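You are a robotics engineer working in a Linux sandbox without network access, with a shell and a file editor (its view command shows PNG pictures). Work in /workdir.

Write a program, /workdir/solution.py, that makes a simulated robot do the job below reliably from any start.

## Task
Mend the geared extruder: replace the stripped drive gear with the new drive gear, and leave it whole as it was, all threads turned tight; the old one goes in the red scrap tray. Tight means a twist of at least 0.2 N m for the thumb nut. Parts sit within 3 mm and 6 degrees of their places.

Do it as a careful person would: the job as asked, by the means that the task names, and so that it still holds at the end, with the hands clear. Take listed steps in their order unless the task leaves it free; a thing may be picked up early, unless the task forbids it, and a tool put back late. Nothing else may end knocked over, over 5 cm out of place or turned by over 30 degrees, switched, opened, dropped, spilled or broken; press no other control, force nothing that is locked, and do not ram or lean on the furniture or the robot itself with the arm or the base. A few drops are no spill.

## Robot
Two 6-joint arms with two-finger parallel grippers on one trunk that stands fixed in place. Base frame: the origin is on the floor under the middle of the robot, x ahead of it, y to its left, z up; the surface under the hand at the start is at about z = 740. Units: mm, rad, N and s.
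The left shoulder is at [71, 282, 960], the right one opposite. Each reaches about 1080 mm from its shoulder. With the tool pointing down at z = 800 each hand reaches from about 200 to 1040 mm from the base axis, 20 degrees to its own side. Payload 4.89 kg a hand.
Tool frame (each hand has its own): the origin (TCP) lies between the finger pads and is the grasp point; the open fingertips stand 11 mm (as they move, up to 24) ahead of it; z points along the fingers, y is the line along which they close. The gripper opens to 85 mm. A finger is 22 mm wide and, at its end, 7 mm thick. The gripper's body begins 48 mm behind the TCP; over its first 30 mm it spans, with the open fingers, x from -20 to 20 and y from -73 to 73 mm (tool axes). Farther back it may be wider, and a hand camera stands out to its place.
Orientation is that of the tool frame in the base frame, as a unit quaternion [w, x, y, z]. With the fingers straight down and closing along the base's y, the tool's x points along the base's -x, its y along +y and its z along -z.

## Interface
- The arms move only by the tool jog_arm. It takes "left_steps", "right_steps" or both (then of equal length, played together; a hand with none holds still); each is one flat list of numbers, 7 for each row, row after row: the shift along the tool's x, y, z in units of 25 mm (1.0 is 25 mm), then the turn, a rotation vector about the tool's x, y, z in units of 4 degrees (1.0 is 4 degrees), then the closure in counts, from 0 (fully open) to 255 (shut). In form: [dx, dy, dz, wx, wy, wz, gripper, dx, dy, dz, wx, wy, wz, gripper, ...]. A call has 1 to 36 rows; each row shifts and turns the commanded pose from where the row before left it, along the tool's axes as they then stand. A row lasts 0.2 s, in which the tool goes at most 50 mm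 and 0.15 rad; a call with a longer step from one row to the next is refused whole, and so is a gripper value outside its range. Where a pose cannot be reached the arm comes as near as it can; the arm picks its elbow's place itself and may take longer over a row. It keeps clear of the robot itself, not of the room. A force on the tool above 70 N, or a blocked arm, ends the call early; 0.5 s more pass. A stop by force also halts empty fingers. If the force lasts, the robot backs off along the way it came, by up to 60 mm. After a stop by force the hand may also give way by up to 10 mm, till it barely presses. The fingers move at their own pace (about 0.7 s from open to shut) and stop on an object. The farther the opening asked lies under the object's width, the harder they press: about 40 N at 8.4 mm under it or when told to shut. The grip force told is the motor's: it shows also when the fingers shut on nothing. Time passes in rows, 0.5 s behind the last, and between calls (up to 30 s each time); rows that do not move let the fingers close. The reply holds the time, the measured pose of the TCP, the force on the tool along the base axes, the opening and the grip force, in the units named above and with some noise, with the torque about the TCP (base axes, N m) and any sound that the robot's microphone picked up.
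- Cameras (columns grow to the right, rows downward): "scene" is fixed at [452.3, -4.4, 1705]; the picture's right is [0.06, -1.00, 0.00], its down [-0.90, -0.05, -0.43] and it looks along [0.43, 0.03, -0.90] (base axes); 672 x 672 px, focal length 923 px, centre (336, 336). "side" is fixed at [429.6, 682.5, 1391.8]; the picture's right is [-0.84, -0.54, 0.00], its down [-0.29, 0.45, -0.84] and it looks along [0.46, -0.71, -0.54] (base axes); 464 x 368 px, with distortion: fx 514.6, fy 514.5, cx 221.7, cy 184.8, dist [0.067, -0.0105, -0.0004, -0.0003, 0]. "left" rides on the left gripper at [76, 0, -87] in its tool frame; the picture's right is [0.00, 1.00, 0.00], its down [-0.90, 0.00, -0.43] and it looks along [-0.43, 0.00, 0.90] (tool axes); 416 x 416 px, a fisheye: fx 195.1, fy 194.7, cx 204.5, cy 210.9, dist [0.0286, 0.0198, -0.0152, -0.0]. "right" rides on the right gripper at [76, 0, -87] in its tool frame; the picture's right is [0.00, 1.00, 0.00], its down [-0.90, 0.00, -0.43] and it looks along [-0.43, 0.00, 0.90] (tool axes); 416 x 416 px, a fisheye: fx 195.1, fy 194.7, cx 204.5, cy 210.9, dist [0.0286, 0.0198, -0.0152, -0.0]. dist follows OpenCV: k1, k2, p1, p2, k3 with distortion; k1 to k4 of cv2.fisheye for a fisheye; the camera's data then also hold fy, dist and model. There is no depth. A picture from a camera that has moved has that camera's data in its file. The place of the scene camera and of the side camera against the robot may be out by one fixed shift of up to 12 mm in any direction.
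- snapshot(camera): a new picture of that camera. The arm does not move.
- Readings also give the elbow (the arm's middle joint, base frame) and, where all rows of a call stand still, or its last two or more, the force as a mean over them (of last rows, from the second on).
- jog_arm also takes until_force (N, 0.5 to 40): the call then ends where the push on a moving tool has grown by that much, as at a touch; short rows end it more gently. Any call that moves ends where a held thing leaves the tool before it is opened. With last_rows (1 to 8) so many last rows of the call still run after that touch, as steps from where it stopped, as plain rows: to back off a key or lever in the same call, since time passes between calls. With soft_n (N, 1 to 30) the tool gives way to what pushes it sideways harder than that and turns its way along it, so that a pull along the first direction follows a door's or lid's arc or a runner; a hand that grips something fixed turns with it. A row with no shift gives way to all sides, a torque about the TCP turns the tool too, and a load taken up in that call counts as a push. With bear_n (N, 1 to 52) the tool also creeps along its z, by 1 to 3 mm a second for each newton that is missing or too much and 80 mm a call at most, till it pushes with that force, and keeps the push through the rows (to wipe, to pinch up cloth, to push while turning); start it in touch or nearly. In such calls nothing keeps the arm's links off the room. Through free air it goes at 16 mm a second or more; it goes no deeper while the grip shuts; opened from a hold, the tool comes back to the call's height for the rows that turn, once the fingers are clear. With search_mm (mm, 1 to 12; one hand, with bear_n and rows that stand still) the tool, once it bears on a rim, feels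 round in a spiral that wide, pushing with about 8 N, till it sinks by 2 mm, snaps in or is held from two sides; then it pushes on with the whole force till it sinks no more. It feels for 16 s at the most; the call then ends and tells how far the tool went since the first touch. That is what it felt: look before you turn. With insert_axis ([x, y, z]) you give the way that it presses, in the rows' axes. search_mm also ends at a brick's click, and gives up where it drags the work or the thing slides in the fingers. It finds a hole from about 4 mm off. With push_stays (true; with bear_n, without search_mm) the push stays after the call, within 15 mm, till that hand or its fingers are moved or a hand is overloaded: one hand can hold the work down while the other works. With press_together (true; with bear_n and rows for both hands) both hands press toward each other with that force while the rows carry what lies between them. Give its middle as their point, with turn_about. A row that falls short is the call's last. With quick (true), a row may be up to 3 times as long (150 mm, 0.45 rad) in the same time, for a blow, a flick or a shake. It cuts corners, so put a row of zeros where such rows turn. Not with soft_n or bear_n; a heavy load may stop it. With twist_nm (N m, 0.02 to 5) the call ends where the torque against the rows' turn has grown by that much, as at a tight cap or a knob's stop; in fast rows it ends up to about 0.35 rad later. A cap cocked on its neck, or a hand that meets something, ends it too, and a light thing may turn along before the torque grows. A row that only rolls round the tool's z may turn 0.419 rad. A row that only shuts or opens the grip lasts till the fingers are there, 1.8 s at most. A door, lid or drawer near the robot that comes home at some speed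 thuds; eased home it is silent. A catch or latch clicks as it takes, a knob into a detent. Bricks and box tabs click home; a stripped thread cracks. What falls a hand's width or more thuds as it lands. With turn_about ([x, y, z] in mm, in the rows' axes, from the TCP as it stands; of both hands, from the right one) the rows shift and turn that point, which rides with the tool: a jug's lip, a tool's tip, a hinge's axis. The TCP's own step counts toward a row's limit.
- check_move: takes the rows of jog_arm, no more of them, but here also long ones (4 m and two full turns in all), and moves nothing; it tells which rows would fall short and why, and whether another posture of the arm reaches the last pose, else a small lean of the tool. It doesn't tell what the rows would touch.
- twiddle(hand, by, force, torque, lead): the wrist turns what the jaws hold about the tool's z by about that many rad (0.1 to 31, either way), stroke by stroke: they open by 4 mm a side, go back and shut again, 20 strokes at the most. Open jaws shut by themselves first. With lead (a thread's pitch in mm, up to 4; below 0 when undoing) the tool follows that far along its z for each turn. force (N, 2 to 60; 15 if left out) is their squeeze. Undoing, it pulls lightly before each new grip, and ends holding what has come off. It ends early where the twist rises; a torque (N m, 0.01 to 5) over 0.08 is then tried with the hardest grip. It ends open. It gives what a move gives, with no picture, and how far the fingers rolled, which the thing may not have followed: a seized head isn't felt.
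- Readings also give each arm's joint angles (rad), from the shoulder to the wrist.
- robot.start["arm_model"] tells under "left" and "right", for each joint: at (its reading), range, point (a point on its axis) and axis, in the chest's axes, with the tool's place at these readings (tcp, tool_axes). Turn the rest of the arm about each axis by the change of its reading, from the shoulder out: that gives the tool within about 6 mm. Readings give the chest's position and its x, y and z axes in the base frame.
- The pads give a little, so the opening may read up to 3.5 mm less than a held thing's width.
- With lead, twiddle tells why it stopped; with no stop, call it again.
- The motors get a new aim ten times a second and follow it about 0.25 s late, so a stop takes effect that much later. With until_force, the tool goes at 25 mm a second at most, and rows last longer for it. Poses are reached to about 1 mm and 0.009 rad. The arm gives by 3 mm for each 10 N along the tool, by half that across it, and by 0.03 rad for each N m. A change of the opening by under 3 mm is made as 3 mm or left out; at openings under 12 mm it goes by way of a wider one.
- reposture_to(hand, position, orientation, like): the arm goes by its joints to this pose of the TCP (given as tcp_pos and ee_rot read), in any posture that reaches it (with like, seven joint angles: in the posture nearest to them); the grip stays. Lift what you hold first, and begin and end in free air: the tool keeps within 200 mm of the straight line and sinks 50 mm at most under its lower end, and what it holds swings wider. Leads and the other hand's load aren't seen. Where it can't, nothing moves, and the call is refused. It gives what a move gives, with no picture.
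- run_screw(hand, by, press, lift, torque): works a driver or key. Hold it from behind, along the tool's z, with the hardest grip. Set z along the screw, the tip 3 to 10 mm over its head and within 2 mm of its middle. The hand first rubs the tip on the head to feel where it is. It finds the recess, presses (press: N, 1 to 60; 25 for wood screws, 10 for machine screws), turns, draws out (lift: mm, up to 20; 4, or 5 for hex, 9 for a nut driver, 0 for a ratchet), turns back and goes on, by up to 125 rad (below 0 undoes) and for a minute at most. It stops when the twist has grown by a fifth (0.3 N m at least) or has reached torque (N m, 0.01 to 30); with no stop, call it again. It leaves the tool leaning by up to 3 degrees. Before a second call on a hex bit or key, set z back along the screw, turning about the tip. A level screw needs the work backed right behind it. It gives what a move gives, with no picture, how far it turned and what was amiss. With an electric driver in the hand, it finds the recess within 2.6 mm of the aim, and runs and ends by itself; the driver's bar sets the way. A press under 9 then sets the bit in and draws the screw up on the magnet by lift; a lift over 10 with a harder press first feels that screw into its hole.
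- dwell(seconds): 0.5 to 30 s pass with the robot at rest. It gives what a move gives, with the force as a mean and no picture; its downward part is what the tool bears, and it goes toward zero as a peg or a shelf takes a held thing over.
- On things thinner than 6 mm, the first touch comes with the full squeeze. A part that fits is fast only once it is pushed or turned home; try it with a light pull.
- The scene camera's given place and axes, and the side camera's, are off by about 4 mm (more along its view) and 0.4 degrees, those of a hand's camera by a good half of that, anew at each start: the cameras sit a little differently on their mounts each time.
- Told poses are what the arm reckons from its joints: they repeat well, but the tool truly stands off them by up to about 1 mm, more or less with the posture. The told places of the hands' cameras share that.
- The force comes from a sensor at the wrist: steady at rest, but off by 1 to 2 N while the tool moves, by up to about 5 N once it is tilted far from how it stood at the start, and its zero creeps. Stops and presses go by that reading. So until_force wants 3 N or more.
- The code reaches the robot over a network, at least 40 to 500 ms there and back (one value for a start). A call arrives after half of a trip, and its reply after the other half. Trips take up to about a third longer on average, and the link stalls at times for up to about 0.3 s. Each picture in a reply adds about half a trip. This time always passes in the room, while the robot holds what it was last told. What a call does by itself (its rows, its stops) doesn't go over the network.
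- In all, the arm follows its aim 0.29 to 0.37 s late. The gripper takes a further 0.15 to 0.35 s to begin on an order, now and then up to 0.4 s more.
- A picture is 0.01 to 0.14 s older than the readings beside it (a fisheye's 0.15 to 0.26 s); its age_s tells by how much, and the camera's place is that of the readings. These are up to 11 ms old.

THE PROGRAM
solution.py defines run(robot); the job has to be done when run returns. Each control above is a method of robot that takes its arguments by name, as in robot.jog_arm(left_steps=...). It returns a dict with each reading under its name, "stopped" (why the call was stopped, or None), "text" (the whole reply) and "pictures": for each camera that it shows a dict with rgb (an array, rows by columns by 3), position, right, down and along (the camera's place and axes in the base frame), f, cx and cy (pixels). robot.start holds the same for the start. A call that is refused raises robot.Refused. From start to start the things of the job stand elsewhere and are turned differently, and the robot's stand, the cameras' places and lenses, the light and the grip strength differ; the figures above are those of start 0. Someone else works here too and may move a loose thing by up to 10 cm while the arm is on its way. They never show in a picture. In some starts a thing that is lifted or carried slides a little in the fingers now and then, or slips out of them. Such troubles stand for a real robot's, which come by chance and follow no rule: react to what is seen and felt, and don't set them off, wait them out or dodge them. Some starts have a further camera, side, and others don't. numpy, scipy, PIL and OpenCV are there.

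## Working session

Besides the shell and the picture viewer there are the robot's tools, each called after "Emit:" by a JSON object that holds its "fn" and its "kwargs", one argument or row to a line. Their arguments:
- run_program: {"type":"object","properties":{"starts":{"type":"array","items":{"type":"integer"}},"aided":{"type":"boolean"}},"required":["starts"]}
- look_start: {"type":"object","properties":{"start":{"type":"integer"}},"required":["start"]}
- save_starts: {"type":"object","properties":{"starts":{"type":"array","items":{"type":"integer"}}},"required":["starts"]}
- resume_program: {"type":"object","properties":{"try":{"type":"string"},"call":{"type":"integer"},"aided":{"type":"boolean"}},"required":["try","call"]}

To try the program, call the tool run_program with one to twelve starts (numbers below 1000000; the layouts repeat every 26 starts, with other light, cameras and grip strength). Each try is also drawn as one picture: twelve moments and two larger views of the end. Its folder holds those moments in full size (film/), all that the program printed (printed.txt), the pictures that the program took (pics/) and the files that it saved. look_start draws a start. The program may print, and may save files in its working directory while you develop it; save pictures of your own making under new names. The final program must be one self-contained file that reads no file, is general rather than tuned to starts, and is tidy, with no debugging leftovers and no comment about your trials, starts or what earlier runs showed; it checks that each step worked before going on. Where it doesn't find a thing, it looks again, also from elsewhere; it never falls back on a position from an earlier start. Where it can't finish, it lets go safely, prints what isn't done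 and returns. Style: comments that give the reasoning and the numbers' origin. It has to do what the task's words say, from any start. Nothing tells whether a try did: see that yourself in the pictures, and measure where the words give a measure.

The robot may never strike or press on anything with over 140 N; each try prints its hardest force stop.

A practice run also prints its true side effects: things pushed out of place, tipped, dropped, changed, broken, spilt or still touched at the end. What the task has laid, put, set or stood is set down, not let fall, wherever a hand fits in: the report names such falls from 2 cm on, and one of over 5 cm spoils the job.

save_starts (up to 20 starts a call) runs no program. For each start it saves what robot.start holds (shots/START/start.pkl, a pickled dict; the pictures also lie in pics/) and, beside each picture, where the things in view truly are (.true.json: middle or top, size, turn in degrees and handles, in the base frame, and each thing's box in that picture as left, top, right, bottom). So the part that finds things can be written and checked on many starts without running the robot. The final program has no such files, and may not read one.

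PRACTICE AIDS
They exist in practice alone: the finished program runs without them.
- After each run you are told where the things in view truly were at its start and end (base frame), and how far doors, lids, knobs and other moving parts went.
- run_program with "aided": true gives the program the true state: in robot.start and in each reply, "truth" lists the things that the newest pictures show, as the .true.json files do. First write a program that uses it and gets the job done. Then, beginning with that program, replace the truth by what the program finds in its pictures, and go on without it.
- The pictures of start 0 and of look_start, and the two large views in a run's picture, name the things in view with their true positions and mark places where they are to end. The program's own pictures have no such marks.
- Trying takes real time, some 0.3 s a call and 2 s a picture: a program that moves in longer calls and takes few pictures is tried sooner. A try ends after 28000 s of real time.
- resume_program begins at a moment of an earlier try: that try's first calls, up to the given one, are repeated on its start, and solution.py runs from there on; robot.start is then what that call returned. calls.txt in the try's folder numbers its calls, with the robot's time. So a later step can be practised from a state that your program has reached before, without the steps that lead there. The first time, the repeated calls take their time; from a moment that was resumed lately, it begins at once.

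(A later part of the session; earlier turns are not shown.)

```bash
cd /workdir; sed -n 381,800p dev/p3.py
```

```text
                self.draw_off(hand, part)
        hand.load, part.pose, part.on_pin = part, None, None
        self.travel(hand, hand.aim)

    def draw_off(self, hand, part):
        """Pull a part straight up off its pin."""
        hand.load = part
        if part is self.knob:
            # A push fit: the arms give some 15 mm before it lets go, so pull on regardless.
            hand.play(hand.rows_through([hand.aim.raised(28)], 2.5) + [STILL] * 2)
            caught = abs(hand.reading("wrist_force")[2]) > 6
        else:
            caught = hand.feel((part.pin_top - part.seat.p[2] - part.on_pin + 4) * UP, force=12, pace=5)
        if caught:
            hand.load = None
            hand.feel(-25 * UP, force=12 if part is self.knob else 6)
            raise Setback(f"the {part.kind.name} does not come off")

    def lay_down(self, hand, spot):
        """Lower the load till it is borne, and only then let go."""
        part, tool = hand.load, spot @ hand.hold.inverse()
        self.travel(hand, tool)
        touched = hand.feel(tool.raised(-8).p - hand.pose.p)
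        if not touched or hand.pose.p[2] > tool.p[2] + 16:
            raise Setback(f"the {part.kind.name} finds no footing there")
        part.pose = spot
        self.withdraw(hand)

    def park(self, hand):
        """Lay the load beside the extruder, where its own hand can take it later."""
        part, standing = hand.load, self.things()
        first_choice = (self.frame @ Pose.flat(85, part.hand.side * 130, 0)).p
        for margin, yaw in ((28, part.seat.yaw if part is self.guard else 0), (18, 0), (18, math.pi / 2)):
            for spot in self.spots_round(first_choice, yaw, 300):
                tool = spot @ hand.hold.inverse()
                if (spot.p[0] > SITE[0] - 30 and hand.reaches(tool, 20)
                        and self.is_free(part.kind, spot, standing + [(LANES, self.extruder.pose)], margin)
                        and has_room(part.kind, tool, standing, margin / 2) and self.handy(part, spot)):
                    return self.lay_down(hand, spot)
        raise Setback(f"there is no room for the {part.kind.name}")

    def bring_near(self, part):
        """See that a loose part lies out of the lanes, and where its own hand can take it upright."""
        if part.pose and (self.in_lanes(part) or not self.handy(part, part.pose)):
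            self.let_go()
            if gap(part.pose.p, self.extruder.pose.p) < 150 and not self.ways_for(part, part.pose):
                self.pull_aside(part)
            giver, _ = self.best_hand(part, part.pose)
            self.rest(self.other(giver))
            self.take(giver, part)
            self.park(giver)

    # ---- threads and push fit

    def stroke(self, hand, nut, sense, opening, pace=0.415, **options):
        """Turn a nut through the wrist's whole range; `sense` is 1 to screw it down, -1 up."""
        level = hand.pose.p[2] - grasp_on(NUT, self.where(nut)).p[2]
        hand.play([STILL, np.r_[0, 0, level, 0, 0, 0]] + hand.rolls(-sense * ROLL_LIMIT - hand.wound),
                  NUT.grip_width + 8)
        start = hand.wound
        angle = sense * ROLL_LIMIT - start
        # The arm's give takes up the thread's advance: going ahead by all of it makes only 3 N.
        ahead = np.r_[0, 0, angle / (2 * math.pi) * PITCH, 0, 0, 0]
        stopped = hand.play([STILL, ahead] + hand.rolls(angle, pace) + [STILL], opening, **options)
        if not hand.grips(NUT.grip_width):
            nut.lose(hand.pose)
            raise Setback("the thumb nut is not between the fingers")
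        nut.on_pin = float(np.clip(nut.on_pin - (hand.wound - start) / (2 * math.pi) * PITCH, 0, NUT_RUN))
        return stopped

    def unwind(self, hand):
        hand.play(hand.rolls(hand.wound_at(Pose(hand.aim.p, pointing(0))) - hand.wound))

    def unscrew(self, hand, nut):
        """Undo a nut till a light pull lifts it off."""
        for _ in range(12):
            if nut.on_pin >= NUT_RUN:
                self.grip(hand, nut)
                hand.hold.p[0] = 0       # it has been turning about the tool's axis
                hand.load = nut
                if not hand.feel(14 * UP, force=6):
                    return self.unwind(hand)
                hand.load = None
            self.stroke(hand, nut, -1, 0)
        raise Setback("the thumb nut does not come off its thread")

    def tighten(self, hand):
        """Tighten in small steps with the full grip; tell whether the nut took the twist.

        0.2 N m is asked and one reading scatters by 0.04, so the aim is 0.3 as a mean of three.
        The twist grows by 0.7 N m a radian, till the fingers slip over the nut's lobes.
        """
        hand.play([STILL] + hand.rolls(-hand.wound) + [STILL] * 2, NUT.grip_width + 8)
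        idle, twists, most = hand.reading("moment")[2], [], 0.0
        hand.set_jaws(0)
        while most < 0.3 and len(twists) < 18:
            hand.play(hand.rolls(0.07) + [STILL] * 2)
            twists.append(hand.reading("moment")[2] - idle)
            most = max(most, sum(twists[-3:]) / 3)
        return most > 0.25               # a weak grip slips short of the aim

    def screw_down(self, hand, nut):
        """Run a nut down with a light grip, which slips before the thread is harmed; then tighten it."""
        self.reach_for(hand, nut)
        for _ in range(12):
            pace = 0.415 if nut.on_pin > 1.2 else 0.2
            if self.stroke(hand, nut, 1, NUT.grip_width - 2, pace, twist_nm=0.1) and self.tighten(hand):
                break
        else:
            raise Setback("the thumb nut does not get tight")
        if nut.on_pin > 1.3:
            raise Setback("the thumb nut binds before it reaches the guard")
        nut.on_pin = 0.0
        self.withdraw(hand)
        self.unwind(hand)

    def press_knob(self, hand):
        """Press the knob home with the shut fingertips, which cannot slide as a grip would."""
        tool = self.frame @ self.knob.seat @ Pose((KNOB.height + tip_length(0)) * UP, pointing(0))
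        hand.set_jaws(0)
        hand.settle(tool.raised(14))
        if not hand.feel(-18 * UP):
            raise Setback("the feed knob is not on the shaft")
        hand.play([STILL] * 8, bear_n=50)    # a push fit takes up to 45 N
        hand.move(tool.raised(4))
        hand.feel(-8 * UP, force=4, pace=2)
        if hand.pose.p[2] > tool.p[2] + 1.8:
            raise Setback("the feed knob has not gone home")
        self.knob.on_pin = 0.0
        self.travel(hand, hand.aim)

    # ---- putting parts on

    def check_hold(self, hand, view):
        """See whether the load has slid in the fingers.  The guard shows well enough to allow for it."""
        kind, expected = hand.load.kind, hand.pose @ hand.hold
        if kind is GUARD:
            pose, quality, _ = fit([view], kind, expected, [4, 0.5, 3, 0, 0.08, 0.02])
            if quality < 0.5 or pose.R[2, 2] < math.cos(0.05):
                raise Setback("the gear guard has slid in the fingers")
            hand.hold = hand.pose.inverse() @ pose
        else:
            pose, quality, _ = fit([view], kind, expected, [4, 0.5, 0, 0, 0, 0])
            if quality < 0.15 or gap(pose.p, expected.p) > 2.5:
                raise Setback(f"the {kind.name} has slid in the fingers")

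    def wiggle(self, hand, angle):
        """Turn to and fro under a light push, till teeth mesh or holes meet their studs."""
        for turn in (angle, -2 * angle, angle):
            if hand.play(hand.rolls(turn, angle / 5), bear_n=6, twist_nm=0.3):
                return

    def slide_on(self, hand, part, rest):
        """Lower the load over its pin till it lies `rest` above its seat."""
        entry = part.pin_top - part.seat.p[2]
        self.travel(hand, (self.frame @ part.seat).raised(entry) @ hand.hold.inverse())
        view = self.look(hand.name)
        self.observe(view, self.extruder)
        self.check_hold(hand, view)
        tool = self.frame @ part.seat @ hand.hold.inverse()
        hand.move(tool.raised(entry + 5), pace=15)
        hand.settle(tool.raised(entry + 5))
        for attempt in range(5):
            hand.feel((tool.p[2] + rest - 6 - hand.pose.p[2]) * UP, force=6, pace=3)
            height = hand.pose.p[2] - tool.p[2]
            if height < rest + 4:        # what stops a part on its way leaves it 8 mm high or more
                part.on_pin = rest
                return self.withdraw(hand)
            if height > entry - 4 and attempt % 2 == 0:
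                hand.play([STILL] * 2, bear_n=8, search_mm=5)
            else:
                self.wiggle(hand, 0.05 if part is self.guard else 0.2)    # a tooth spans 0.26 rad
        raise Setback(f"the {part.kind.name} does not go on")

    # ---- the steps

    def carry_extruder_to(self, hand, spot):
        self.lay_down(hand, spot)
        if not self.observe(self.look(hand.name), self.extruder) or gap(self.extruder.pose.p, spot.p) > 20:
            raise Setback("the extruder does not stand where it was put")

    def fetch_extruder(self):
        """Bring the extruder to the site, lengthwise between the hands."""
        hand, _ = self.best_hand(self.extruder, self.extruder.pose)
        self.reach_for(hand, self.extruder)
        self.home = self.home or self.extruder.pose
        yaw = math.copysign(math.pi / 2, self.extruder.pose.yaw)
        things = self.things(self.extruder)
        site = next((spot for spot in self.spots_round(SITE, yaw, 150) if self.is_free(LANES, spot, things)), None)
        if site is None:
            raise Setback("there is no free stretch of bench to work on")
        self.grip(hand, self.extruder)
        hand.load, self.extruder.pose = self.extruder, None
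        self.carry_extruder_to(hand, site)

    def return_extruder(self):
        self.let_go()
        for hand in self.hands:
            self.rest(hand)
        self.look("scene")               # something may have been put in its place meanwhile
        things = self.things(self.extruder)
        home = next((spot for spot in self.spots_round(self.home.p, self.home.yaw, 30)
                     if headroom(part_balls(EXTRUDER, spot), things, 3) == math.inf), self.home)
        hand, way = self.best_hand(self.extruder, home)
        self.take(hand, self.extruder, way)
        self.carry_extruder_to(hand, home)
        self.rest(hand)

    def remove(self, part):
        if part.on_pin is not None:
            self.steady_for(part)
            self.take(part.hand, part)
            self.park(part.hand)

    def tray_way(self, hand, leans):
        spot = Pose.flat(*self.tray.pose.p[:2], BENCH + TRAY_FLOOR)
        way = self.best_way(hand, OLD_GEAR, spot, self.things(self.tray, self.old_gear), leans)
        if way is None:
            raise Setback("the scrap tray is out of reach")
        return Pose.flat(*spot.p, way[1]), way[2]

    def scrap_old_gear(self):
        """Lay the old gear flat in the tray; it is taken with the lean that the tray's distance asks."""
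        gear, hand = self.old_gear, self.old_gear.hand
        if not self.is_scrapped(gear):
            self.bring_near(gear)
            self.steady_for(gear)
            lean = self.tray_way(hand, LEANS)[1]
            self.take(hand, gear, None if gear.on_pin is None else (0, lean), [lean])
            # The load hides what is right under it, so the tray is first measured from beside it.
            for aside in (110, 0):
                tool = self.tray_way(hand, [lean])[0] @ Pose.flat(0, hand.side * aside, 40) @ hand.hold.inverse()
                self.travel(hand, tool)
                if not self.observe(self.look(hand.name), self.tray):
                    raise Setback("the scrap tray cannot be made out")
            self.lay_down(hand, self.tray_way(hand, [lean])[0])
            if self.look(hand.name).coloured("brown", gear.pose.place(OLD_GEAR.face)).mean() < 0.3:
                gear.lose(gear.pose)
                raise Setback("the stripped drive gear is not seen in the tray")

    def install(self, part):
        hand = part.hand
        self.bring_near(part)
        self.steady_for(part)
        self.take(hand, part, leans=[0])
        self.slide_on(hand, part, {NUT: NUT_RUN, KNOB: KNOB_RUN}.get(part.kind, 0.0))
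        if part.kind is NUT:
            self.screw_down(hand, part)
        elif part is self.knob:
            self.press_knob(hand)
        if self.seen_on_pin(self.look(hand.name), part) is None:
            part.lose(hand.pose)
            raise Setback(f"the {part.kind.name} is not seen in its place")

    def steps(self):
        return [
            ("find the extruder, the new gear and the tray", self.survey),
            ("bring the extruder near", self.fetch_extruder),
            ("check the left camera", partial(self.calibrate, self.left)),
            ("check the right camera", partial(self.calibrate, self.right)),
            ("lay the new gear ready", partial(self.bring_near, self.new_gear)),
            ("pull off the knob", partial(self.remove, self.knob)),
            ("undo the left nut", partial(self.remove, self.left_nut)),
            ("undo the right nut", partial(self.remove, self.right_nut)),
            ("lift off the guard", partial(self.remove, self.guard)),
            ("lay the old gear in the tray", self.scrap_old_gear),
            ("fit the new gear", partial(self.install, self.new_gear)),
            ("fit the guard", partial(self.install, self.guard)),
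            ("tighten the right nut", partial(self.install, self.right_nut)),
            ("tighten the left nut", partial(self.install, self.left_nut)),
            ("press on the knob", partial(self.install, self.knob)),
            ("put the extruder back", self.return_extruder),
        ]

    def clear_hands(self):
        """Set down whatever is held, and bring both hands to rest."""
        for hand in self.hands:
            if hand.load is self.extruder:
                here = hand.pose @ hand.hold
                spots = self.spots_round(here.p, here.yaw, 150)
                self.lay_down(hand, next((spot for spot in spots if self.is_free(EXTRUDER, spot, self.things())),
                                         Pose.flat(*here.p[:2], BENCH, here.yaw)))
            elif hand.load:
                self.park(hand)
            elif hand is not self.holder:
                self.withdraw(hand)
        self.let_go()
        for hand in self.hands:
            self.rest(hand)


def attempt(job, name, step, tries=5):
    """Do a step; after a setback, clear the hands, look for what is lost, and try it again."""
    for count in range(tries):
        try:
            if count:
                job.clear_hands()
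                job.find_missing()
            step()
            return True
        except (Setback, job.robot.Refused) as trouble:
            print(f"Trying to {name}: {trouble}.")
    return False


def run(robot):
    job = Job(robot)
    steps = job.steps()
    for done, (name, step) in enumerate(steps):
        if not attempt(job, name, step):
            with suppress(Setback, robot.Refused):
                job.clear_hands()
            print("Not done: " + "; ".join(name for name, _ in steps[done:]) + ".")
            return
    print("The new gear is in, the extruder is whole and in its place, and the old gear is in the tray.")
```

```bash
cd /workdir; cat dev/recs.py dev/dbg.py dev/ed.py; ls runs | tail -20; ls runs/*012* | head -30
```

```text
import pickle,sys,importlib.util
spec=importlib.util.spec_from_file_location('final','/workdir/dev/final.py'); F=importlib.util.module_from_spec(spec); sys.modules['final']=F; spec.loader.exec_module(F)
def load(d):
    f=open(f'/workdir/runs/{d}/rec.pkl','rb'); L=[]
    while True:
        try: L.append(pickle.load(f))
        except EOFError: return L


# ===== DEV WRAPPER =====
import pickle as _pk, time as _tm, inspect as _in
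_run = run
class _Spy:
    def __init__(s, r):
        s.r = r; s.start = r.start; s.Refused = r.Refused; s.f = open('log.txt', 'w'); s.n = 0; s.rec = open('rec.pkl', 'wb'); s.t0 = _tm.time()
        _pk.dump(('start', None, r.start), s.rec)
    def w(s, *a): print(*a, file=s.f, flush=True)
    def who(s):
        return '<'.join([f.function for f in _in.stack(0)[2:8] if f.function not in ('play', 'attempt', 'run', '<module>', '<lambda>')][:3])
    def jog_arm(s, **k):
        s.n += 1
        try: r = s.r.jog_arm(**k)
        except Exception as e: s.w(s.n, 'REFUSED', e); raise
        _pk.dump(('jog', k, r), s.rec); s.rec.flush()
        h = 'left' if 'left_steps' in k else 'right'; o = 'right' if h == 'left' else 'left'
        hand = [x for x in _J[0].hands if x.name == h][0]
        q = r[h + '_ee_rot']; R = Rotation.from_quat([*q[1:], q[0]]).as_matrix(); p = np.array(r[h + '_tcp_pos'])
        extra = [l for l in r['text'].split('\n') if l and not l.startswith(('left_', 'right_', 'chest', 'time_s', 'left joints allow', 'right joints allow'))]
        extra = ' | '.join(extra).replace('the commanded pose now lies on the row\'s line, as far along as the tool got', '').replace('the force on the tool changed by as much as was asked', 'TOUCH').replace('the commanded pose is now the measured one', '')
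        f = lambda v: ','.join('%.1f' % x for x in v)
        s.w(s.n, 't%.0f' % r['time_s'], h[0], s.who(), 'r%d' % (len(k[h + '_steps']) // 7), f(p), 'y%.0f' % math.degrees(math.atan2(-R[0, 1], R[1, 1])), 'e', f(p - hand.aim.p), f(np.degrees(Rotation.from_matrix(R @ hand.aim.R.T).as_rotvec())),
            'F', f(r[h + '_wrist_force']), 'Mz%.2f' % r[h + '_moment'][2], 'w%.1f/%.0f' % (r[h + '_gripper_width'], r[h + '_gripper_force']), 'oF', f(r[o + '_wrist_force']), extra)
        return r
    def snapshot(s, **k):
        s.n += 1; r = s.r.snapshot(**k); _pk.dump(('snap', k, r), s.rec); s.rec.flush()
        T = ' '.join('%s(%s y%d t%d)' % (t['name'].split()[-1 if 'drive' not in t['name'] else 0], ','.join('%d' % x for x in t['centre']), t['yaw'], t['tilt']) for t in r.get('truth') or [] if 'centre' in t and t['name'] not in ('leaflet',))
        s.w(s.n, 'SNAP', k['camera'], s.who(), 'real%.0f' % (_tm.time() - s.t0), T)
        return r
_J = []
def run(robot):
    import builtins
    spy = _Spy(robot)
    g = globals(); init = Job.__init__; ofit = fit; oatt = attempt
    def init2(self, r): init(self, r); _J.append(self)
    Job.__init__ = init2
    def fit2(views, kind, pose, free, mount=None):
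        p, q, m = ofit(views, kind, pose, free, mount)
        spy.w('     fit', kind.name, np.round(p.p, 1), 'y%.1f' % math.degrees(p.yaw), 'tilt%.1f' % math.degrees(math.acos(min(1, p.R[2, 2]))), 'd', np.round(p.p - pose.p, 1), 'q%.2f' % q, '' if mount is None else (np.round(m[:3], 1), np.round(np.degrees(m[3:]), 2)))
        return p, q, m
    def att2(job, name, step, **k):
        spy.w('=====', name)
        if name == g.get('STOP_AT'): raise SystemExit
        return oatt(job, name, step, **k)
    def pr(*a, **k):
        if 'file' not in k: spy.w('!!!!!', *a)
        builtins.print(*a, **k)
    g['fit'] = fit2; g['attempt'] = att2; g['print'] = pr
    try: _run(spy)
    except SystemExit: pass
P1,P2,P3='/workdir/dev/p1.py','/workdir/dev/p2.py','/workdir/dev/p3.py'
def sub(path, old, new):
    s=open(path).read(); assert s.count(old)==1,(path,old,s.count(old))
    open(path,'w').write(s.replace(old,new))
def between(path, a, b, new):
    s=open(path).read(); assert s.count(a)==1,(a,s.count(a)); i=s.index(a); j=s.index(b,i)
    open(path,'w').write(s[:i]+new+s[j:])
008_start22
008_start5
009_start2
010_start2
011_start0
011_start11
011_start17
011_start3
012_start27
012_start28
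012_start30
012_start31
012_start32
012_start33
012_start34
012_start35
012_start36
012_start38
012_start39
012_start40
runs/012_start27:
calls.txt
film
film.png
log.txt
pics
printed.txt
rec.pkl
solution.py

runs/012_start28:
calls.txt
film
film.png
log.txt
pics
printed.txt
rec.pkl
solution.py

runs/012_start30:
calls.txt
film
film.png
log.txt
pics
printed.txt
rec.pkl
solution.py
```

```bash
cd /workdir; for s in 31 38 40 27; do echo "--- $s"; awk '/===== pull off the knob/,/===== undo the left/' runs/012_start$s/log.txt | grep -E "SNAP|set_jaws" | sed -E 's/(SNAP [a-z]+ [^ ]+ real[0-9]+).*(knob\([^)]*\)).*/\1 \2/' | cut -c1-150;  awk '/===== press on the knob/,/===== put the ex/' runs/012_start$s/log.txt | grep -vE "fit " | sed -E 's/(SNAP [a-z]+ [^ ]+ real[0-9]+).*(knob\([^)]*\)).*/\1 \2/' | cut -c1-190; done
```

```text
--- 31
27 SNAP right look<hold_deck<steady_for real75 knob(574,22,839 y-90 t0)
30 t80 r set_jaws<hold_deck<steady_for r2 575.8,-28.0,784.7 y90 e 1.2,0.2,-0.4 -0.1,-0.1,-0.1 F 3.4,-0.2,-0.2 Mz0.30 w60.0/44 oF -0.2,-0.4,-0.7 
33 SNAP left look<reach_for<take real121 knob(575,22,839 y-89 t0)
38 t97 l set_jaws<grip<take r2 575.9,22.1,856.8 y1 e -0.7,-0.2,1.7 -0.1,-0.0,0.2 F -1.3,-2.4,3.1 Mz0.01 w30.0/44 oF 2.1,-0.5,3.8 
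43 t112 l set_jaws<withdraw<lay_down r2 659.2,154.5,766.7 y-0 e 0.1,0.9,-0.0 -0.0,-0.0,0.0 F 0.2,-0.4,-0.2 Mz0.04 w43.6/0 oF 3.0,-1.0,-0.9 
===== press on the knob
272 t794 l move<travel<reach_for r9 659.6,154.9,806.3 y0 e -0.3,1.1,0.2 0.2,0.1,0.3 F -0.3,0.2,0.2 Mz0.01 w49.6/0 oF 2.1,-0.8,-1.0 
273 SNAP left look<reach_for<take real3079 knob(659,154,749 y-90 t0)
274 t796 l move<settle<reach_for r2 659.5,154.9,806.4 y0 e -0.1,0.8,0.3 0.3,0.2,0.7 F -0.3,0.2,0.2 Mz0.00 w49.6/0 oF 2.5,-1.2,-1.4 
275 t799 l feel<reach_for<take r9 659.5,155.1,765.3 y0 e -0.0,0.7,-0.4 0.3,0.2,0.7 F -0.2,0.1,0.1 Mz0.00 w49.6/0 oF 1.8,0.1,-1.1 
276 t802 l set_jaws<grip<take r2 659.5,154.9,765.5 y0 e -0.0,0.5,-0.2 0.2,0.2,0.7 F 0.0,0.2,-0.7 Mz0.01 w30.0/44 oF 2.4,-1.7,-1.4 
277 t804 l move<travel<take r5 659.6,155.0,803.5 y0 e 0.1,0.6,-0.1 0.2,0.2,0.7 F -0.1,0.2,-0.6 Mz0.00 w30.0/44 oF 1.7,-1.0,-1.4 
278 t807 l move<travel<slide_on r11 579.7,20.9,885.5 y1 e 0.6,-0.7,-0.0 -0.3,-0.0,0.4 F 0.3,0.2,-0.5 Mz0.00 w30.0/44 oF 1.6,-0.8,-1.3 
279 SNAP left look<slide_on<install real3147 knob(579,21,869 y-89 t0)
280 t810 l move<slide_on<install r2 579.8,21.9,873.9 y1 e 0.4,0.2,0.4 0.1,-0.1,0.6 F -0.1,-0.1,-0.3 Mz0.03 w30.0/44 oF 2.0,-1.1,-1.6 
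281 t811 l move<settle<slide_on r2 579.8,20.8,873.0 y0 e 0.8,-0.6,-0.1 0.2,-0.2,0.7 F -0.2,0.1,0.0 Mz0.02 w30.0/44 oF 2.8,-0.9,-1.3 
282 t813 l move<settle<slide_on r2 579.3,21.8,874.0 y-0 e 0.7,-0.5,0.4 0.0,0.2,0.3 F 0.0,-0.3,-0.6 Mz0.02 w30.0/44 oF 1.8,-0.7,-1.4 
283 t815 l feel<slide_on<install r7 579.3,21.8,867.3 y-0 e 0.7,-0.5,13.2 0.0,0.2,0.3 F -0.5,-0.4,0.2 Mz0.03 w30.0/44 oF 1.6,-0.5,-1.5 stopped in row 5 (left hand): TOUCH; 
284 t833 l slide_on<install<att2 r2 581.3,18.7,856.6 y-0 e 2.7,-3.6,-10.7 0.5,0.2,0.4 F -8.0,10.1,10.4 Mz-0.01 w30.0/44 oF 7.8,-6.4,-1.6 the left tool went since the first touch: [2.0, -2.7,
285 t835 l feel<slide_on<install r1 581.4,18.7,856.5 y-0 e 0.1,0.0,2.0 0.0,0.0,0.0 F -9.1,10.2,14.5 Mz0.00 w30.0/43 oF 8.1,-6.5,-1.4 
286 t837 l set_jaws<withdraw<slide_on r2 581.7,16.1,851.0 y-0 e 0.4,-2.6,-3.5 -0.3,-0.1,0.0 F -0.2,-0.2,-0.1 Mz0.02 w43.6/0 oF 2.5,-1.1,-1.4 
287 t839 l move<travel<withdraw r4 582.1,16.1,878.3 y-0 e 0.8,-2.6,-3.8 -0.3,-0.1,0.0 F -0.1,0.4,-0.4 Mz0.00 w43.6/0 oF 2.6,-0.5,-1.1 
288 t841 l set_jaws<press_knob<install r2 582.1,16.1,878.2 y-0 e 0.0,0.0,-0.1 0.0,0.0,0.0 F -0.1,0.4,-0.6 Mz0.00 w0.0/36 oF 1.4,-0.9,-1.2 
289 t842 l move<settle<press_knob r2 579.3,22.1,886.1 y0 e 0.0,0.4,-0.0 -0.3,-0.1,0.1 F 0.2,-0.6,-0.8 Mz0.00 w0.0/35 oF 2.1,-0.9,-1.4 
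290 t845 l feel<press_knob<install r5 579.4,22.0,872.9 y0 e 0.1,0.3,4.8 -0.2,-0.1,0.1 F -0.2,0.1,1.0 Mz0.03 w0.0/34 oF 2.4,-1.4,-1.1 stopped in row 5 (left hand): TOUCH; 
291 t847 l press_knob<install<att2 r8 579.3,22.1,871.4 y0 e 0.0,0.4,-1.5 -0.3,-0.3,0.1 F -10.0,6.1,49.1 Mz-0.01 w0.0/34 oF 6.8,-0.3,-1.0 heard: snap
292 t849 l move<press_knob<install r2 579.5,21.8,871.5 y0 e 0.2,0.1,-4.5 0.1,0.0,0.1 F -5.3,4.2,38.4 Mz0.00 w0.0/34 oF 5.2,-3.0,-1.2 
293 t850 l feel<press_knob<install r4 579.6,21.7,871.8 y0 e 0.1,-0.1,8.3 -0.0,-0.0,0.1 F 0.8,-0.1,1.2 Mz0.01 w0.0/35 oF -0.5,-0.6,-1.1 stopped in row 3 (left hand): TOUCH; 
294 t852 l move<travel<press_knob r4 579.1,20.8,883.4 y0 e -0.4,-1.0,-0.6 0.2,0.3,0.0 F -0.2,-0.4,-0.8 Mz0.00 w0.0/36 oF 1.7,0.4,-0.8 
295 SNAP left look<install<att2 real3387 knob(579,21,839 y-96 t0)
===== put the extruder back
--- 38
28 SNAP right look<hold_deck<steady_for real69 knob(575,18,839 y-90 t0)
31 t66 r set_jaws<hold_deck<steady_for r2 574.1,-33.5,785.4 y90 e -1.8,-0.9,0.6 0.0,-0.1,-0.2 F 2.2,-4.0,-0.7 Mz0.19 w60.1/37 oF 0.4,0.1,-0.1 
34 SNAP left look<reach_for<take real108 knob(574,18,839 y-90 t0)
38 t78 l set_jaws<grip<take r2 574.9,18.0,855.9 y-0 e -0.8,0.2,0.7 -0.1,0.2,0.2 F -0.4,-0.6,1.3 Mz0.01 w29.9/37 oF 1.8,-2.1,4.8 
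43 t91 l set_jaws<withdraw<lay_down r2 660.6,146.5,765.7 y-0 e -0.5,-0.8,-0.0 -0.0,0.0,-0.2 F -0.4,0.1,0.1 Mz0.01 w43.6/0 oF 1.4,-4.7,-0.7 
===== press on the knob
273 t656 l move<travel<reach_for r9 660.4,147.2,805.9 y0 e -0.4,0.1,-0.2 -0.1,0.0,0.3 F -0.4,0.3,-0.2 Mz0.02 w50.0/0 oF 3.1,-3.2,-0.4 
274 SNAP left look<reach_for<take real2682 knob(660,147,749 y-90 t0)
275 t658 l move<settle<reach_for r2 660.5,146.3,806.3 y-0 e -0.5,0.0,0.2 -0.2,0.0,0.1 F -0.8,0.1,-0.3 Mz0.01 w50.0/0 oF 2.6,-3.6,-0.2 
276 t660 l feel<reach_for<take r9 660.5,146.9,765.6 y-0 e -0.5,0.6,-0.2 -0.2,0.0,0.1 F 0.0,0.0,0.5 Mz0.01 w50.0/0 oF 2.0,-2.9,-0.3 
277 t662 l set_jaws<grip<take r2 660.5,147.0,765.8 y-0 e -0.5,0.7,-0.0 -0.2,0.0,0.1 F -0.3,-0.3,0.8 Mz0.01 w29.9/37 oF 2.8,-2.6,-0.3 
278 t663 l move<travel<take r5 661.0,146.2,803.7 y-0 e -0.0,-0.1,-0.2 -0.2,0.0,0.1 F -0.3,-0.8,-0.1 Mz-0.01 w29.9/37 oF 2.2,-3.0,-0.3 
279 t666 l move<travel<slide_on r11 577.3,18.0,885.3 y0 e 0.5,-0.2,-0.5 -0.0,0.0,0.1 F -0.3,-0.4,-1.0 Mz-0.01 w29.9/37 oF 2.7,-3.2,-0.1 
280 SNAP left look<slide_on<install real2729 knob(577,18,868 y-90 t0)
281 t668 l move<slide_on<install r2 576.4,17.8,874.0 y0 e -0.2,-0.1,0.2 0.1,0.0,0.3 F -0.1,-0.7,-0.5 Mz0.00 w29.2/37 oF 3.0,-3.4,-0.3 
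282 t669 l move<settle<slide_on r2 577.2,18.5,872.7 y0 e 0.5,0.4,-0.9 0.1,0.0,0.7 F -0.3,-0.3,-0.4 Mz0.01 w29.2/37 oF 2.1,-2.9,0.5 
283 t670 l feel<slide_on<install r6 577.1,18.0,867.4 y0 e 0.4,-0.1,11.7 0.1,0.0,0.7 F 0.0,-1.4,0.1 Mz0.01 w29.2/36 oF 2.7,-2.6,-0.5 stopped in row 5 (left hand): TOUCH; 
284 t674 l slide_on<install<att2 r2 576.7,17.7,856.4 y-0 e -0.0,-0.4,-11.0 -0.0,-0.2,0.1 F -1.3,-0.9,0.0 Mz0.01 w29.2/37 oF 4.0,-2.1,-0.1 the left tool went since the first touch: [-0.3, -0.
285 t674 l feel<slide_on<install r1 576.7,17.7,856.3 y-0 e 0.0,0.0,1.5 0.0,0.0,0.0 F -1.7,0.1,4.2 Mz-0.01 w29.2/37 oF 3.8,-3.0,-0.1 
286 t676 l set_jaws<withdraw<slide_on r2 576.7,17.7,856.4 y-0 e 0.0,0.0,1.6 0.0,0.0,0.0 F -0.8,-0.7,-0.4 Mz0.00 w43.2/0 oF 3.1,-2.8,-0.4 
287 t678 l move<travel<withdraw r4 576.7,17.6,882.0 y-0 e 0.0,-0.1,-0.2 0.0,0.0,0.0 F -0.7,-0.3,-0.9 Mz-0.01 w43.2/0 oF 2.6,-3.5,-0.4 
288 t679 l set_jaws<press_knob<install r2 576.7,17.6,882.0 y-0 e 0.0,-0.1,-0.2 0.0,0.0,0.0 F -0.6,0.3,-0.7 Mz0.00 w0.0/27 oF 3.5,-2.7,0.0 
289 t680 l move<settle<press_knob r2 576.4,17.6,886.1 y-0 e -0.2,-0.4,-0.1 -0.2,-0.2,-0.2 F -0.6,0.0,-0.7 Mz-0.02 w0.0/27 oF 2.9,-3.1,-0.1 
290 t682 l feel<press_knob<install r5 576.4,17.5,872.9 y-0 e -0.2,-0.5,4.7 -0.2,-0.2,-0.2 F -0.2,0.2,0.6 Mz0.01 w0.0/27 oF 3.4,-3.2,-0.3 stopped in row 5 (left hand): TOUCH; 
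291 t684 l press_knob<install<att2 r8 576.5,17.5,871.4 y0 e -0.1,-0.5,-1.5 0.1,-0.2,0.2 F -10.8,7.1,51.0 Mz-0.02 w0.0/26 oF 7.1,-2.5,0.0 heard: snap
292 t686 l move<press_knob<install r2 577.7,17.4,871.5 y-0 e 1.1,-0.5,-4.5 -0.3,-0.1,-0.2 F -5.0,1.4,40.0 Mz0.01 w0.0/27 oF 6.4,-4.0,-0.2 
293 t687 l feel<press_knob<install r4 577.8,17.5,871.8 y-0 e 0.1,0.1,8.3 -0.0,-0.1,0.0 F 1.2,-2.5,3.3 Mz0.02 w0.0/27 oF 2.8,-3.3,0.0 stopped in row 3 (left hand): TOUCH; 
294 t688 l move<travel<press_knob r4 576.9,18.5,883.4 y-0 e -0.8,1.1,-0.6 0.3,0.2,-0.0 F -0.5,-0.7,-0.3 Mz-0.01 w0.0/28 oF 2.5,-2.0,-0.2 
295 SNAP left look<install<att2 real2843 knob(576,18,839 y-104 t0)
===== put the extruder back
--- 40
27 SNAP right look<hold_deck<steady_for real62 knob(575,19,839 y-90 t0)
30 t65 r set_jaws<hold_deck<steady_for r2 573.9,-30.1,784.3 y90 e -1.1,-1.2,-0.7 -0.0,0.2,-0.0 F 4.4,-1.0,3.1 Mz0.61 w59.9/44 oF 0.4,-0.1,0.3 
33 SNAP left look<reach_for<take real100 knob(574,20,839 y-90 t0)
37 t77 l set_jaws<grip<take r2 571.8,19.5,856.7 y-0 e -1.3,0.0,0.3 0.0,0.1,0.4 F 0.8,-1.3,-0.1 Mz0.00 w30.1/45 oF 4.5,-0.3,9.3 
42 t90 l set_jaws<withdraw<lay_down r2 658.1,148.4,766.6 y0 e -0.9,0.3,-0.0 -0.1,0.0,0.0 F 0.2,-0.4,-0.1 Mz0.01 w43.6/0 oF 3.3,-0.7,3.1 
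===== press on the knob
264 t659 l move<travel<reach_for r9 658.2,149.6,806.5 y1 e -0.1,0.7,0.4 0.0,-0.1,0.9 F 0.3,-0.6,0.0 Mz0.00 w50.0/0 oF 4.7,-0.3,3.6 
265 SNAP left look<reach_for<take real2606 knob(660,149,749 y-90 t0)
266 t660 l move<settle<reach_for r2 656.9,149.4,806.5 y-0 e -0.7,1.7,0.4 -0.0,-0.3,0.8 F 0.3,0.0,-0.4 Mz0.01 w50.0/0 oF 5.7,0.2,3.8 
267 t662 l move<settle<reach_for r2 658.0,147.8,806.4 y-0 e -0.2,1.1,0.3 -0.2,0.0,0.7 F -0.1,0.1,-0.1 Mz-0.01 w50.0/0 oF 5.1,0.5,3.9 
268 t664 l feel<reach_for<take r9 657.9,148.6,765.9 y-0 e 0.3,1.2,0.2 -0.2,0.0,0.7 F 0.6,-0.1,0.0 Mz0.00 w50.0/0 oF 5.5,-0.7,3.4 
269 t666 l set_jaws<grip<take r2 657.9,148.7,765.9 y-0 e 0.3,1.3,0.2 -0.2,0.0,0.7 F 0.6,-0.1,0.0 Mz0.00 w30.1/45 oF 4.9,-0.4,3.3 
270 t668 l move<travel<take r5 657.6,148.6,803.9 y-0 e -0.0,1.2,-0.1 -0.2,0.0,0.7 F 0.4,-0.4,-0.7 Mz-0.02 w30.1/44 oF 5.1,-1.7,3.4 
271 t670 l move<travel<slide_on r11 572.5,21.2,885.9 y0 e 1.9,-0.3,-0.0 0.0,-0.1,0.5 F 0.2,0.0,-0.5 Mz0.00 w30.1/44 oF 6.0,0.4,3.7 
272 SNAP left look<slide_on<install real2659 knob(575,22,869 y-89 t0)
273 t672 l move<slide_on<install r2 571.1,22.0,874.0 y1 e 1.7,0.0,0.1 0.0,-0.1,0.9 F 0.3,-0.2,-0.3 Mz0.01 w30.1/45 oF 5.8,-0.1,3.6 
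274 t673 l move<settle<slide_on r2 569.5,21.3,874.0 y0 e 1.7,-0.6,0.2 0.0,-0.2,0.8 F 0.2,-0.3,-0.7 Mz0.01 w30.1/44 oF 6.2,0.3,3.7 
275 t674 l feel<slide_on<install r7 568.8,21.6,867.9 y0 e 1.0,-0.3,13.2 0.0,-0.1,0.8 F -0.3,-1.1,0.2 Mz0.00 w30.1/45 oF 5.8,0.5,3.6 stopped in row 5 (left hand): TOUCH; 
276 t678 l slide_on<install<att2 r2 568.8,21.7,856.8 y0 e 1.0,-0.2,-11.1 0.0,-0.5,0.8 F 0.0,0.1,0.8 Mz0.00 w29.5/45 oF 5.7,0.6,4.4 the left tool went since the first touch: [-0.1, 0.0, -11.3
277 t679 l feel<slide_on<install r1 569.0,21.6,856.7 y0 e 0.2,-0.1,1.8 0.0,0.0,0.0 F 0.0,0.2,4.6 Mz0.00 w29.5/45 oF 5.9,0.1,3.7 
278 t681 l set_jaws<withdraw<slide_on r2 568.9,21.6,856.8 y0 e 0.1,-0.1,1.9 0.0,0.0,0.0 F 0.3,-0.1,-0.2 Mz0.01 w43.2/0 oF 4.5,-0.5,3.9 
279 t683 l move<travel<withdraw r4 569.1,21.5,881.9 y0 e 0.3,-0.2,-0.2 0.0,0.0,0.0 F 0.1,-0.3,-1.0 Mz-0.01 w43.2/0 oF 5.6,-0.4,3.4 
280 t685 l set_jaws<press_knob<install r2 569.1,21.5,881.9 y0 e 0.3,-0.2,-0.2 0.0,0.0,0.0 F 0.1,-0.2,-0.8 Mz-0.02 w0.0/27 oF 6.0,0.5,3.6 
281 t686 l move<settle<press_knob r2 569.1,21.3,886.1 y0 e 0.4,-0.8,-0.1 -0.2,-0.0,-0.1 F -0.1,-0.2,-0.4 Mz-0.03 w0.0/26 oF 6.1,1.1,4.4 
282 t688 l feel<press_knob<install r5 569.1,21.5,872.6 y0 e 0.4,-0.6,4.4 -0.2,-0.0,-0.1 F 0.2,-0.2,1.4 Mz0.00 w0.0/26 oF 4.9,0.0,3.5 stopped in row 5 (left hand): TOUCH; 
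283 t690 l press_knob<install<att2 r8 569.0,21.3,871.4 y0 e 0.3,-0.8,-1.2 -0.2,-0.3,-0.1 F -9.1,3.7,49.8 Mz0.00 w0.0/35 oF 10.4,-0.2,3.4 heard: snap
284 t691 l move<press_knob<install r2 569.3,21.2,871.4 y0 e 0.3,-0.7,-4.6 -0.1,-0.0,-0.1 F -7.0,2.3,38.2 Mz0.02 w0.0/35 oF 9.9,0.0,3.5 
285 t692 l feel<press_knob<install r4 569.9,21.5,871.5 y0 e 0.6,0.3,8.1 0.0,0.0,0.0 F 1.1,-2.0,2.9 Mz0.02 w0.0/35 oF 4.0,-1.4,3.8 stopped in row 3 (left hand): TOUCH; 
286 t694 l move<travel<press_knob r4 569.4,22.4,882.9 y0 e 0.1,1.2,-1.1 0.5,0.1,-0.1 F -0.3,-0.1,-0.7 Mz-0.02 w0.0/26 oF 5.4,-0.1,3.1 
287 SNAP left look<install<att2 real2781 knob(572,22,839 y-70 t0)
===== put the extruder back
--- 27
29 SNAP right look<hold_deck<steady_for real76 knob(575,20,839 y-90 t0)
32 t68 r set_jaws<hold_deck<steady_for r2 574.3,-28.9,785.9 y90 e 1.0,1.0,1.4 -0.1,0.0,0.1 F -2.5,0.3,-1.9 Mz-0.23 w60.0/45 oF 0.0,0.1,-0.2 
35 SNAP left look<reach_for<take real114 knob(574,20,839 y-90 t0)
38 t79 l set_jaws<grip<take r2 573.1,19.6,855.7 y1 e -1.1,0.3,0.8 0.2,-0.1,-0.1 F 0.9,3.3,0.3 Mz0.01 w30.0/45 oF -3.5,0.7,3.7 
43 t92 l set_jaws<withdraw<lay_down r2 657.1,149.7,765.4 y-0 e -0.5,-1.2,-0.0 -0.1,-0.1,-0.2 F 0.1,0.5,0.3 Mz0.01 w43.6/0 oF -2.9,2.9,-1.2 
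===== press on the knob
270 t666 l move<travel<reach_for r9 656.6,151.4,805.8 y1 e -0.3,1.3,-0.3 0.2,0.1,0.8 F 0.4,-0.2,0.2 Mz0.02 w49.6/0 oF -2.0,1.6,-1.3 
271 SNAP left look<reach_for<take real2615 knob(658,150,749 y-91 t0)
272 t667 l move<settle<reach_for r2 656.8,148.0,805.8 y-0 e -0.0,0.8,-0.3 0.1,0.0,0.8 F 0.3,0.3,0.0 Mz-0.01 w49.6/0 oF -2.6,0.4,-2.1 
273 t670 l feel<reach_for<take r8 657.2,149.3,766.1 y-0 e 0.6,1.5,-0.2 0.1,0.0,0.8 F 0.6,-0.1,-0.1 Mz0.02 w49.6/0 oF -1.6,1.0,-1.7 
274 t671 l set_jaws<grip<take r2 657.2,149.3,766.1 y-0 e 0.6,1.5,-0.2 0.1,0.0,0.8 F 0.5,-0.2,0.0 Mz0.02 w30.0/45 oF -2.6,-0.6,-2.0 
275 t673 l move<travel<take r5 656.4,149.0,803.8 y-0 e -0.2,1.2,-0.3 0.1,0.0,0.8 F 0.6,-0.2,-0.5 Mz-0.01 w30.0/44 oF -2.5,-0.6,-2.0 
276 t676 l move<travel<slide_on r11 572.0,20.1,886.1 y1 e 1.4,0.3,-0.0 -0.0,0.0,0.7 F 0.8,0.0,0.0 Mz0.00 w30.0/44 oF -1.9,0.9,-1.1 
277 SNAP left look<slide_on<install real2665 knob(573,20,869 y-89 t0)
278 t677 l move<slide_on<install r2 571.0,19.6,873.7 y2 e 1.1,0.1,-0.4 -0.0,-0.1,0.9 F 0.5,0.1,0.0 Mz0.02 w30.0/45 oF -2.0,0.2,-2.1 
279 t678 l move<settle<slide_on r2 570.7,20.2,874.6 y1 e 2.0,0.7,0.1 -0.0,-0.2,0.7 F 0.3,-0.2,-0.2 Mz0.01 w30.0/45 oF -2.7,-0.6,-2.0 
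280 t680 l move<settle<slide_on r2 570.0,19.4,874.6 y1 e 2.1,0.6,0.6 -0.0,-0.3,0.5 F 0.5,-0.3,-0.2 Mz0.03 w30.0/45 oF -2.9,-0.3,-1.8 
281 t681 l feel<slide_on<install r7 569.6,19.7,868.5 y1 e 1.7,0.9,14.0 -0.0,-0.2,0.5 F 0.4,0.0,0.0 Mz0.00 w30.0/45 oF -2.7,-0.6,-2.1 stopped in row 5 (left hand): TOUCH; 
282 t685 l slide_on<install<att2 r2 569.4,20.3,857.4 y1 e 1.5,1.5,-11.1 -0.0,-0.3,0.5 F 0.4,0.1,1.2 Mz0.02 w30.0/45 oF -1.5,0.0,-2.1 the left tool went since the first touch: [-0.3, 0.4, -11
283 t686 l feel<slide_on<install r1 569.4,20.3,857.3 y1 e 0.0,0.0,2.2 0.0,0.0,0.0 F -0.1,0.6,4.2 Mz0.02 w30.0/45 oF -1.3,-0.3,-2.1 
284 t688 l set_jaws<withdraw<slide_on r2 569.4,20.3,857.4 y1 e 0.0,0.0,2.3 0.0,0.0,0.0 F 0.4,-0.2,-0.2 Mz0.01 w43.6/0 oF -1.9,0.3,-2.0 
285 t689 l move<travel<withdraw r4 569.6,19.9,882.0 y1 e 0.2,-0.4,-0.0 0.0,0.0,0.0 F 0.2,-0.1,-0.7 Mz0.00 w43.6/0 oF -2.1,0.0,-2.1 
286 t691 l set_jaws<press_knob<install r2 569.6,19.9,882.0 y1 e 0.2,-0.4,-0.0 0.0,0.0,0.0 F 0.1,-0.1,-0.6 Mz0.00 w0.0/31 oF -2.9,-0.9,-2.1 
287 t692 l move<settle<press_knob r2 569.3,20.2,886.2 y1 e 0.2,0.3,0.2 -0.1,-0.2,-0.2 F 0.2,-0.2,-0.8 Mz-0.02 w0.0/32 oF -3.1,0.3,-2.0 
288 t694 l feel<press_knob<install r5 569.0,20.1,872.5 y1 e -0.1,0.2,4.5 -0.1,-0.2,-0.2 F 0.6,-0.2,1.1 Mz0.01 w0.0/35 oF -1.8,0.3,-2.0 stopped in row 5 (left hand): TOUCH; 
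289 t696 l press_knob<install<att2 r8 569.1,19.8,871.0 y1 e 0.0,-0.1,-1.5 -0.2,-0.3,-0.2 F -9.2,6.2,48.5 Mz0.00 w0.0/35 oF 2.4,-0.3,-1.9 heard: snap
290 t698 l move<press_knob<install r2 569.3,19.5,871.1 y1 e 0.0,0.0,-4.9 0.3,-0.2,0.3 F -6.2,6.2,37.1 Mz-0.02 w0.0/35 oF 0.9,-2.1,-2.0 
291 t699 l feel<press_knob<install r4 569.5,19.5,871.3 y1 e 0.2,0.0,8.2 -0.0,0.2,0.0 F 0.1,-0.2,1.1 Mz0.01 w0.0/32 oF -1.6,0.8,-2.2 stopped in row 2 (left hand): TOUCH; 
292 t700 l move<travel<press_knob r4 569.6,19.8,883.0 y1 e 0.3,0.3,-1.0 -0.0,0.2,0.0 F 0.4,-0.3,-0.7 Mz0.00 w0.0/31 oF -2.1,1.0,-0.9 
293 SNAP left look<install<att2 real2794 knob(571,20,839 y-89 t0)
===== put the extruder back
```

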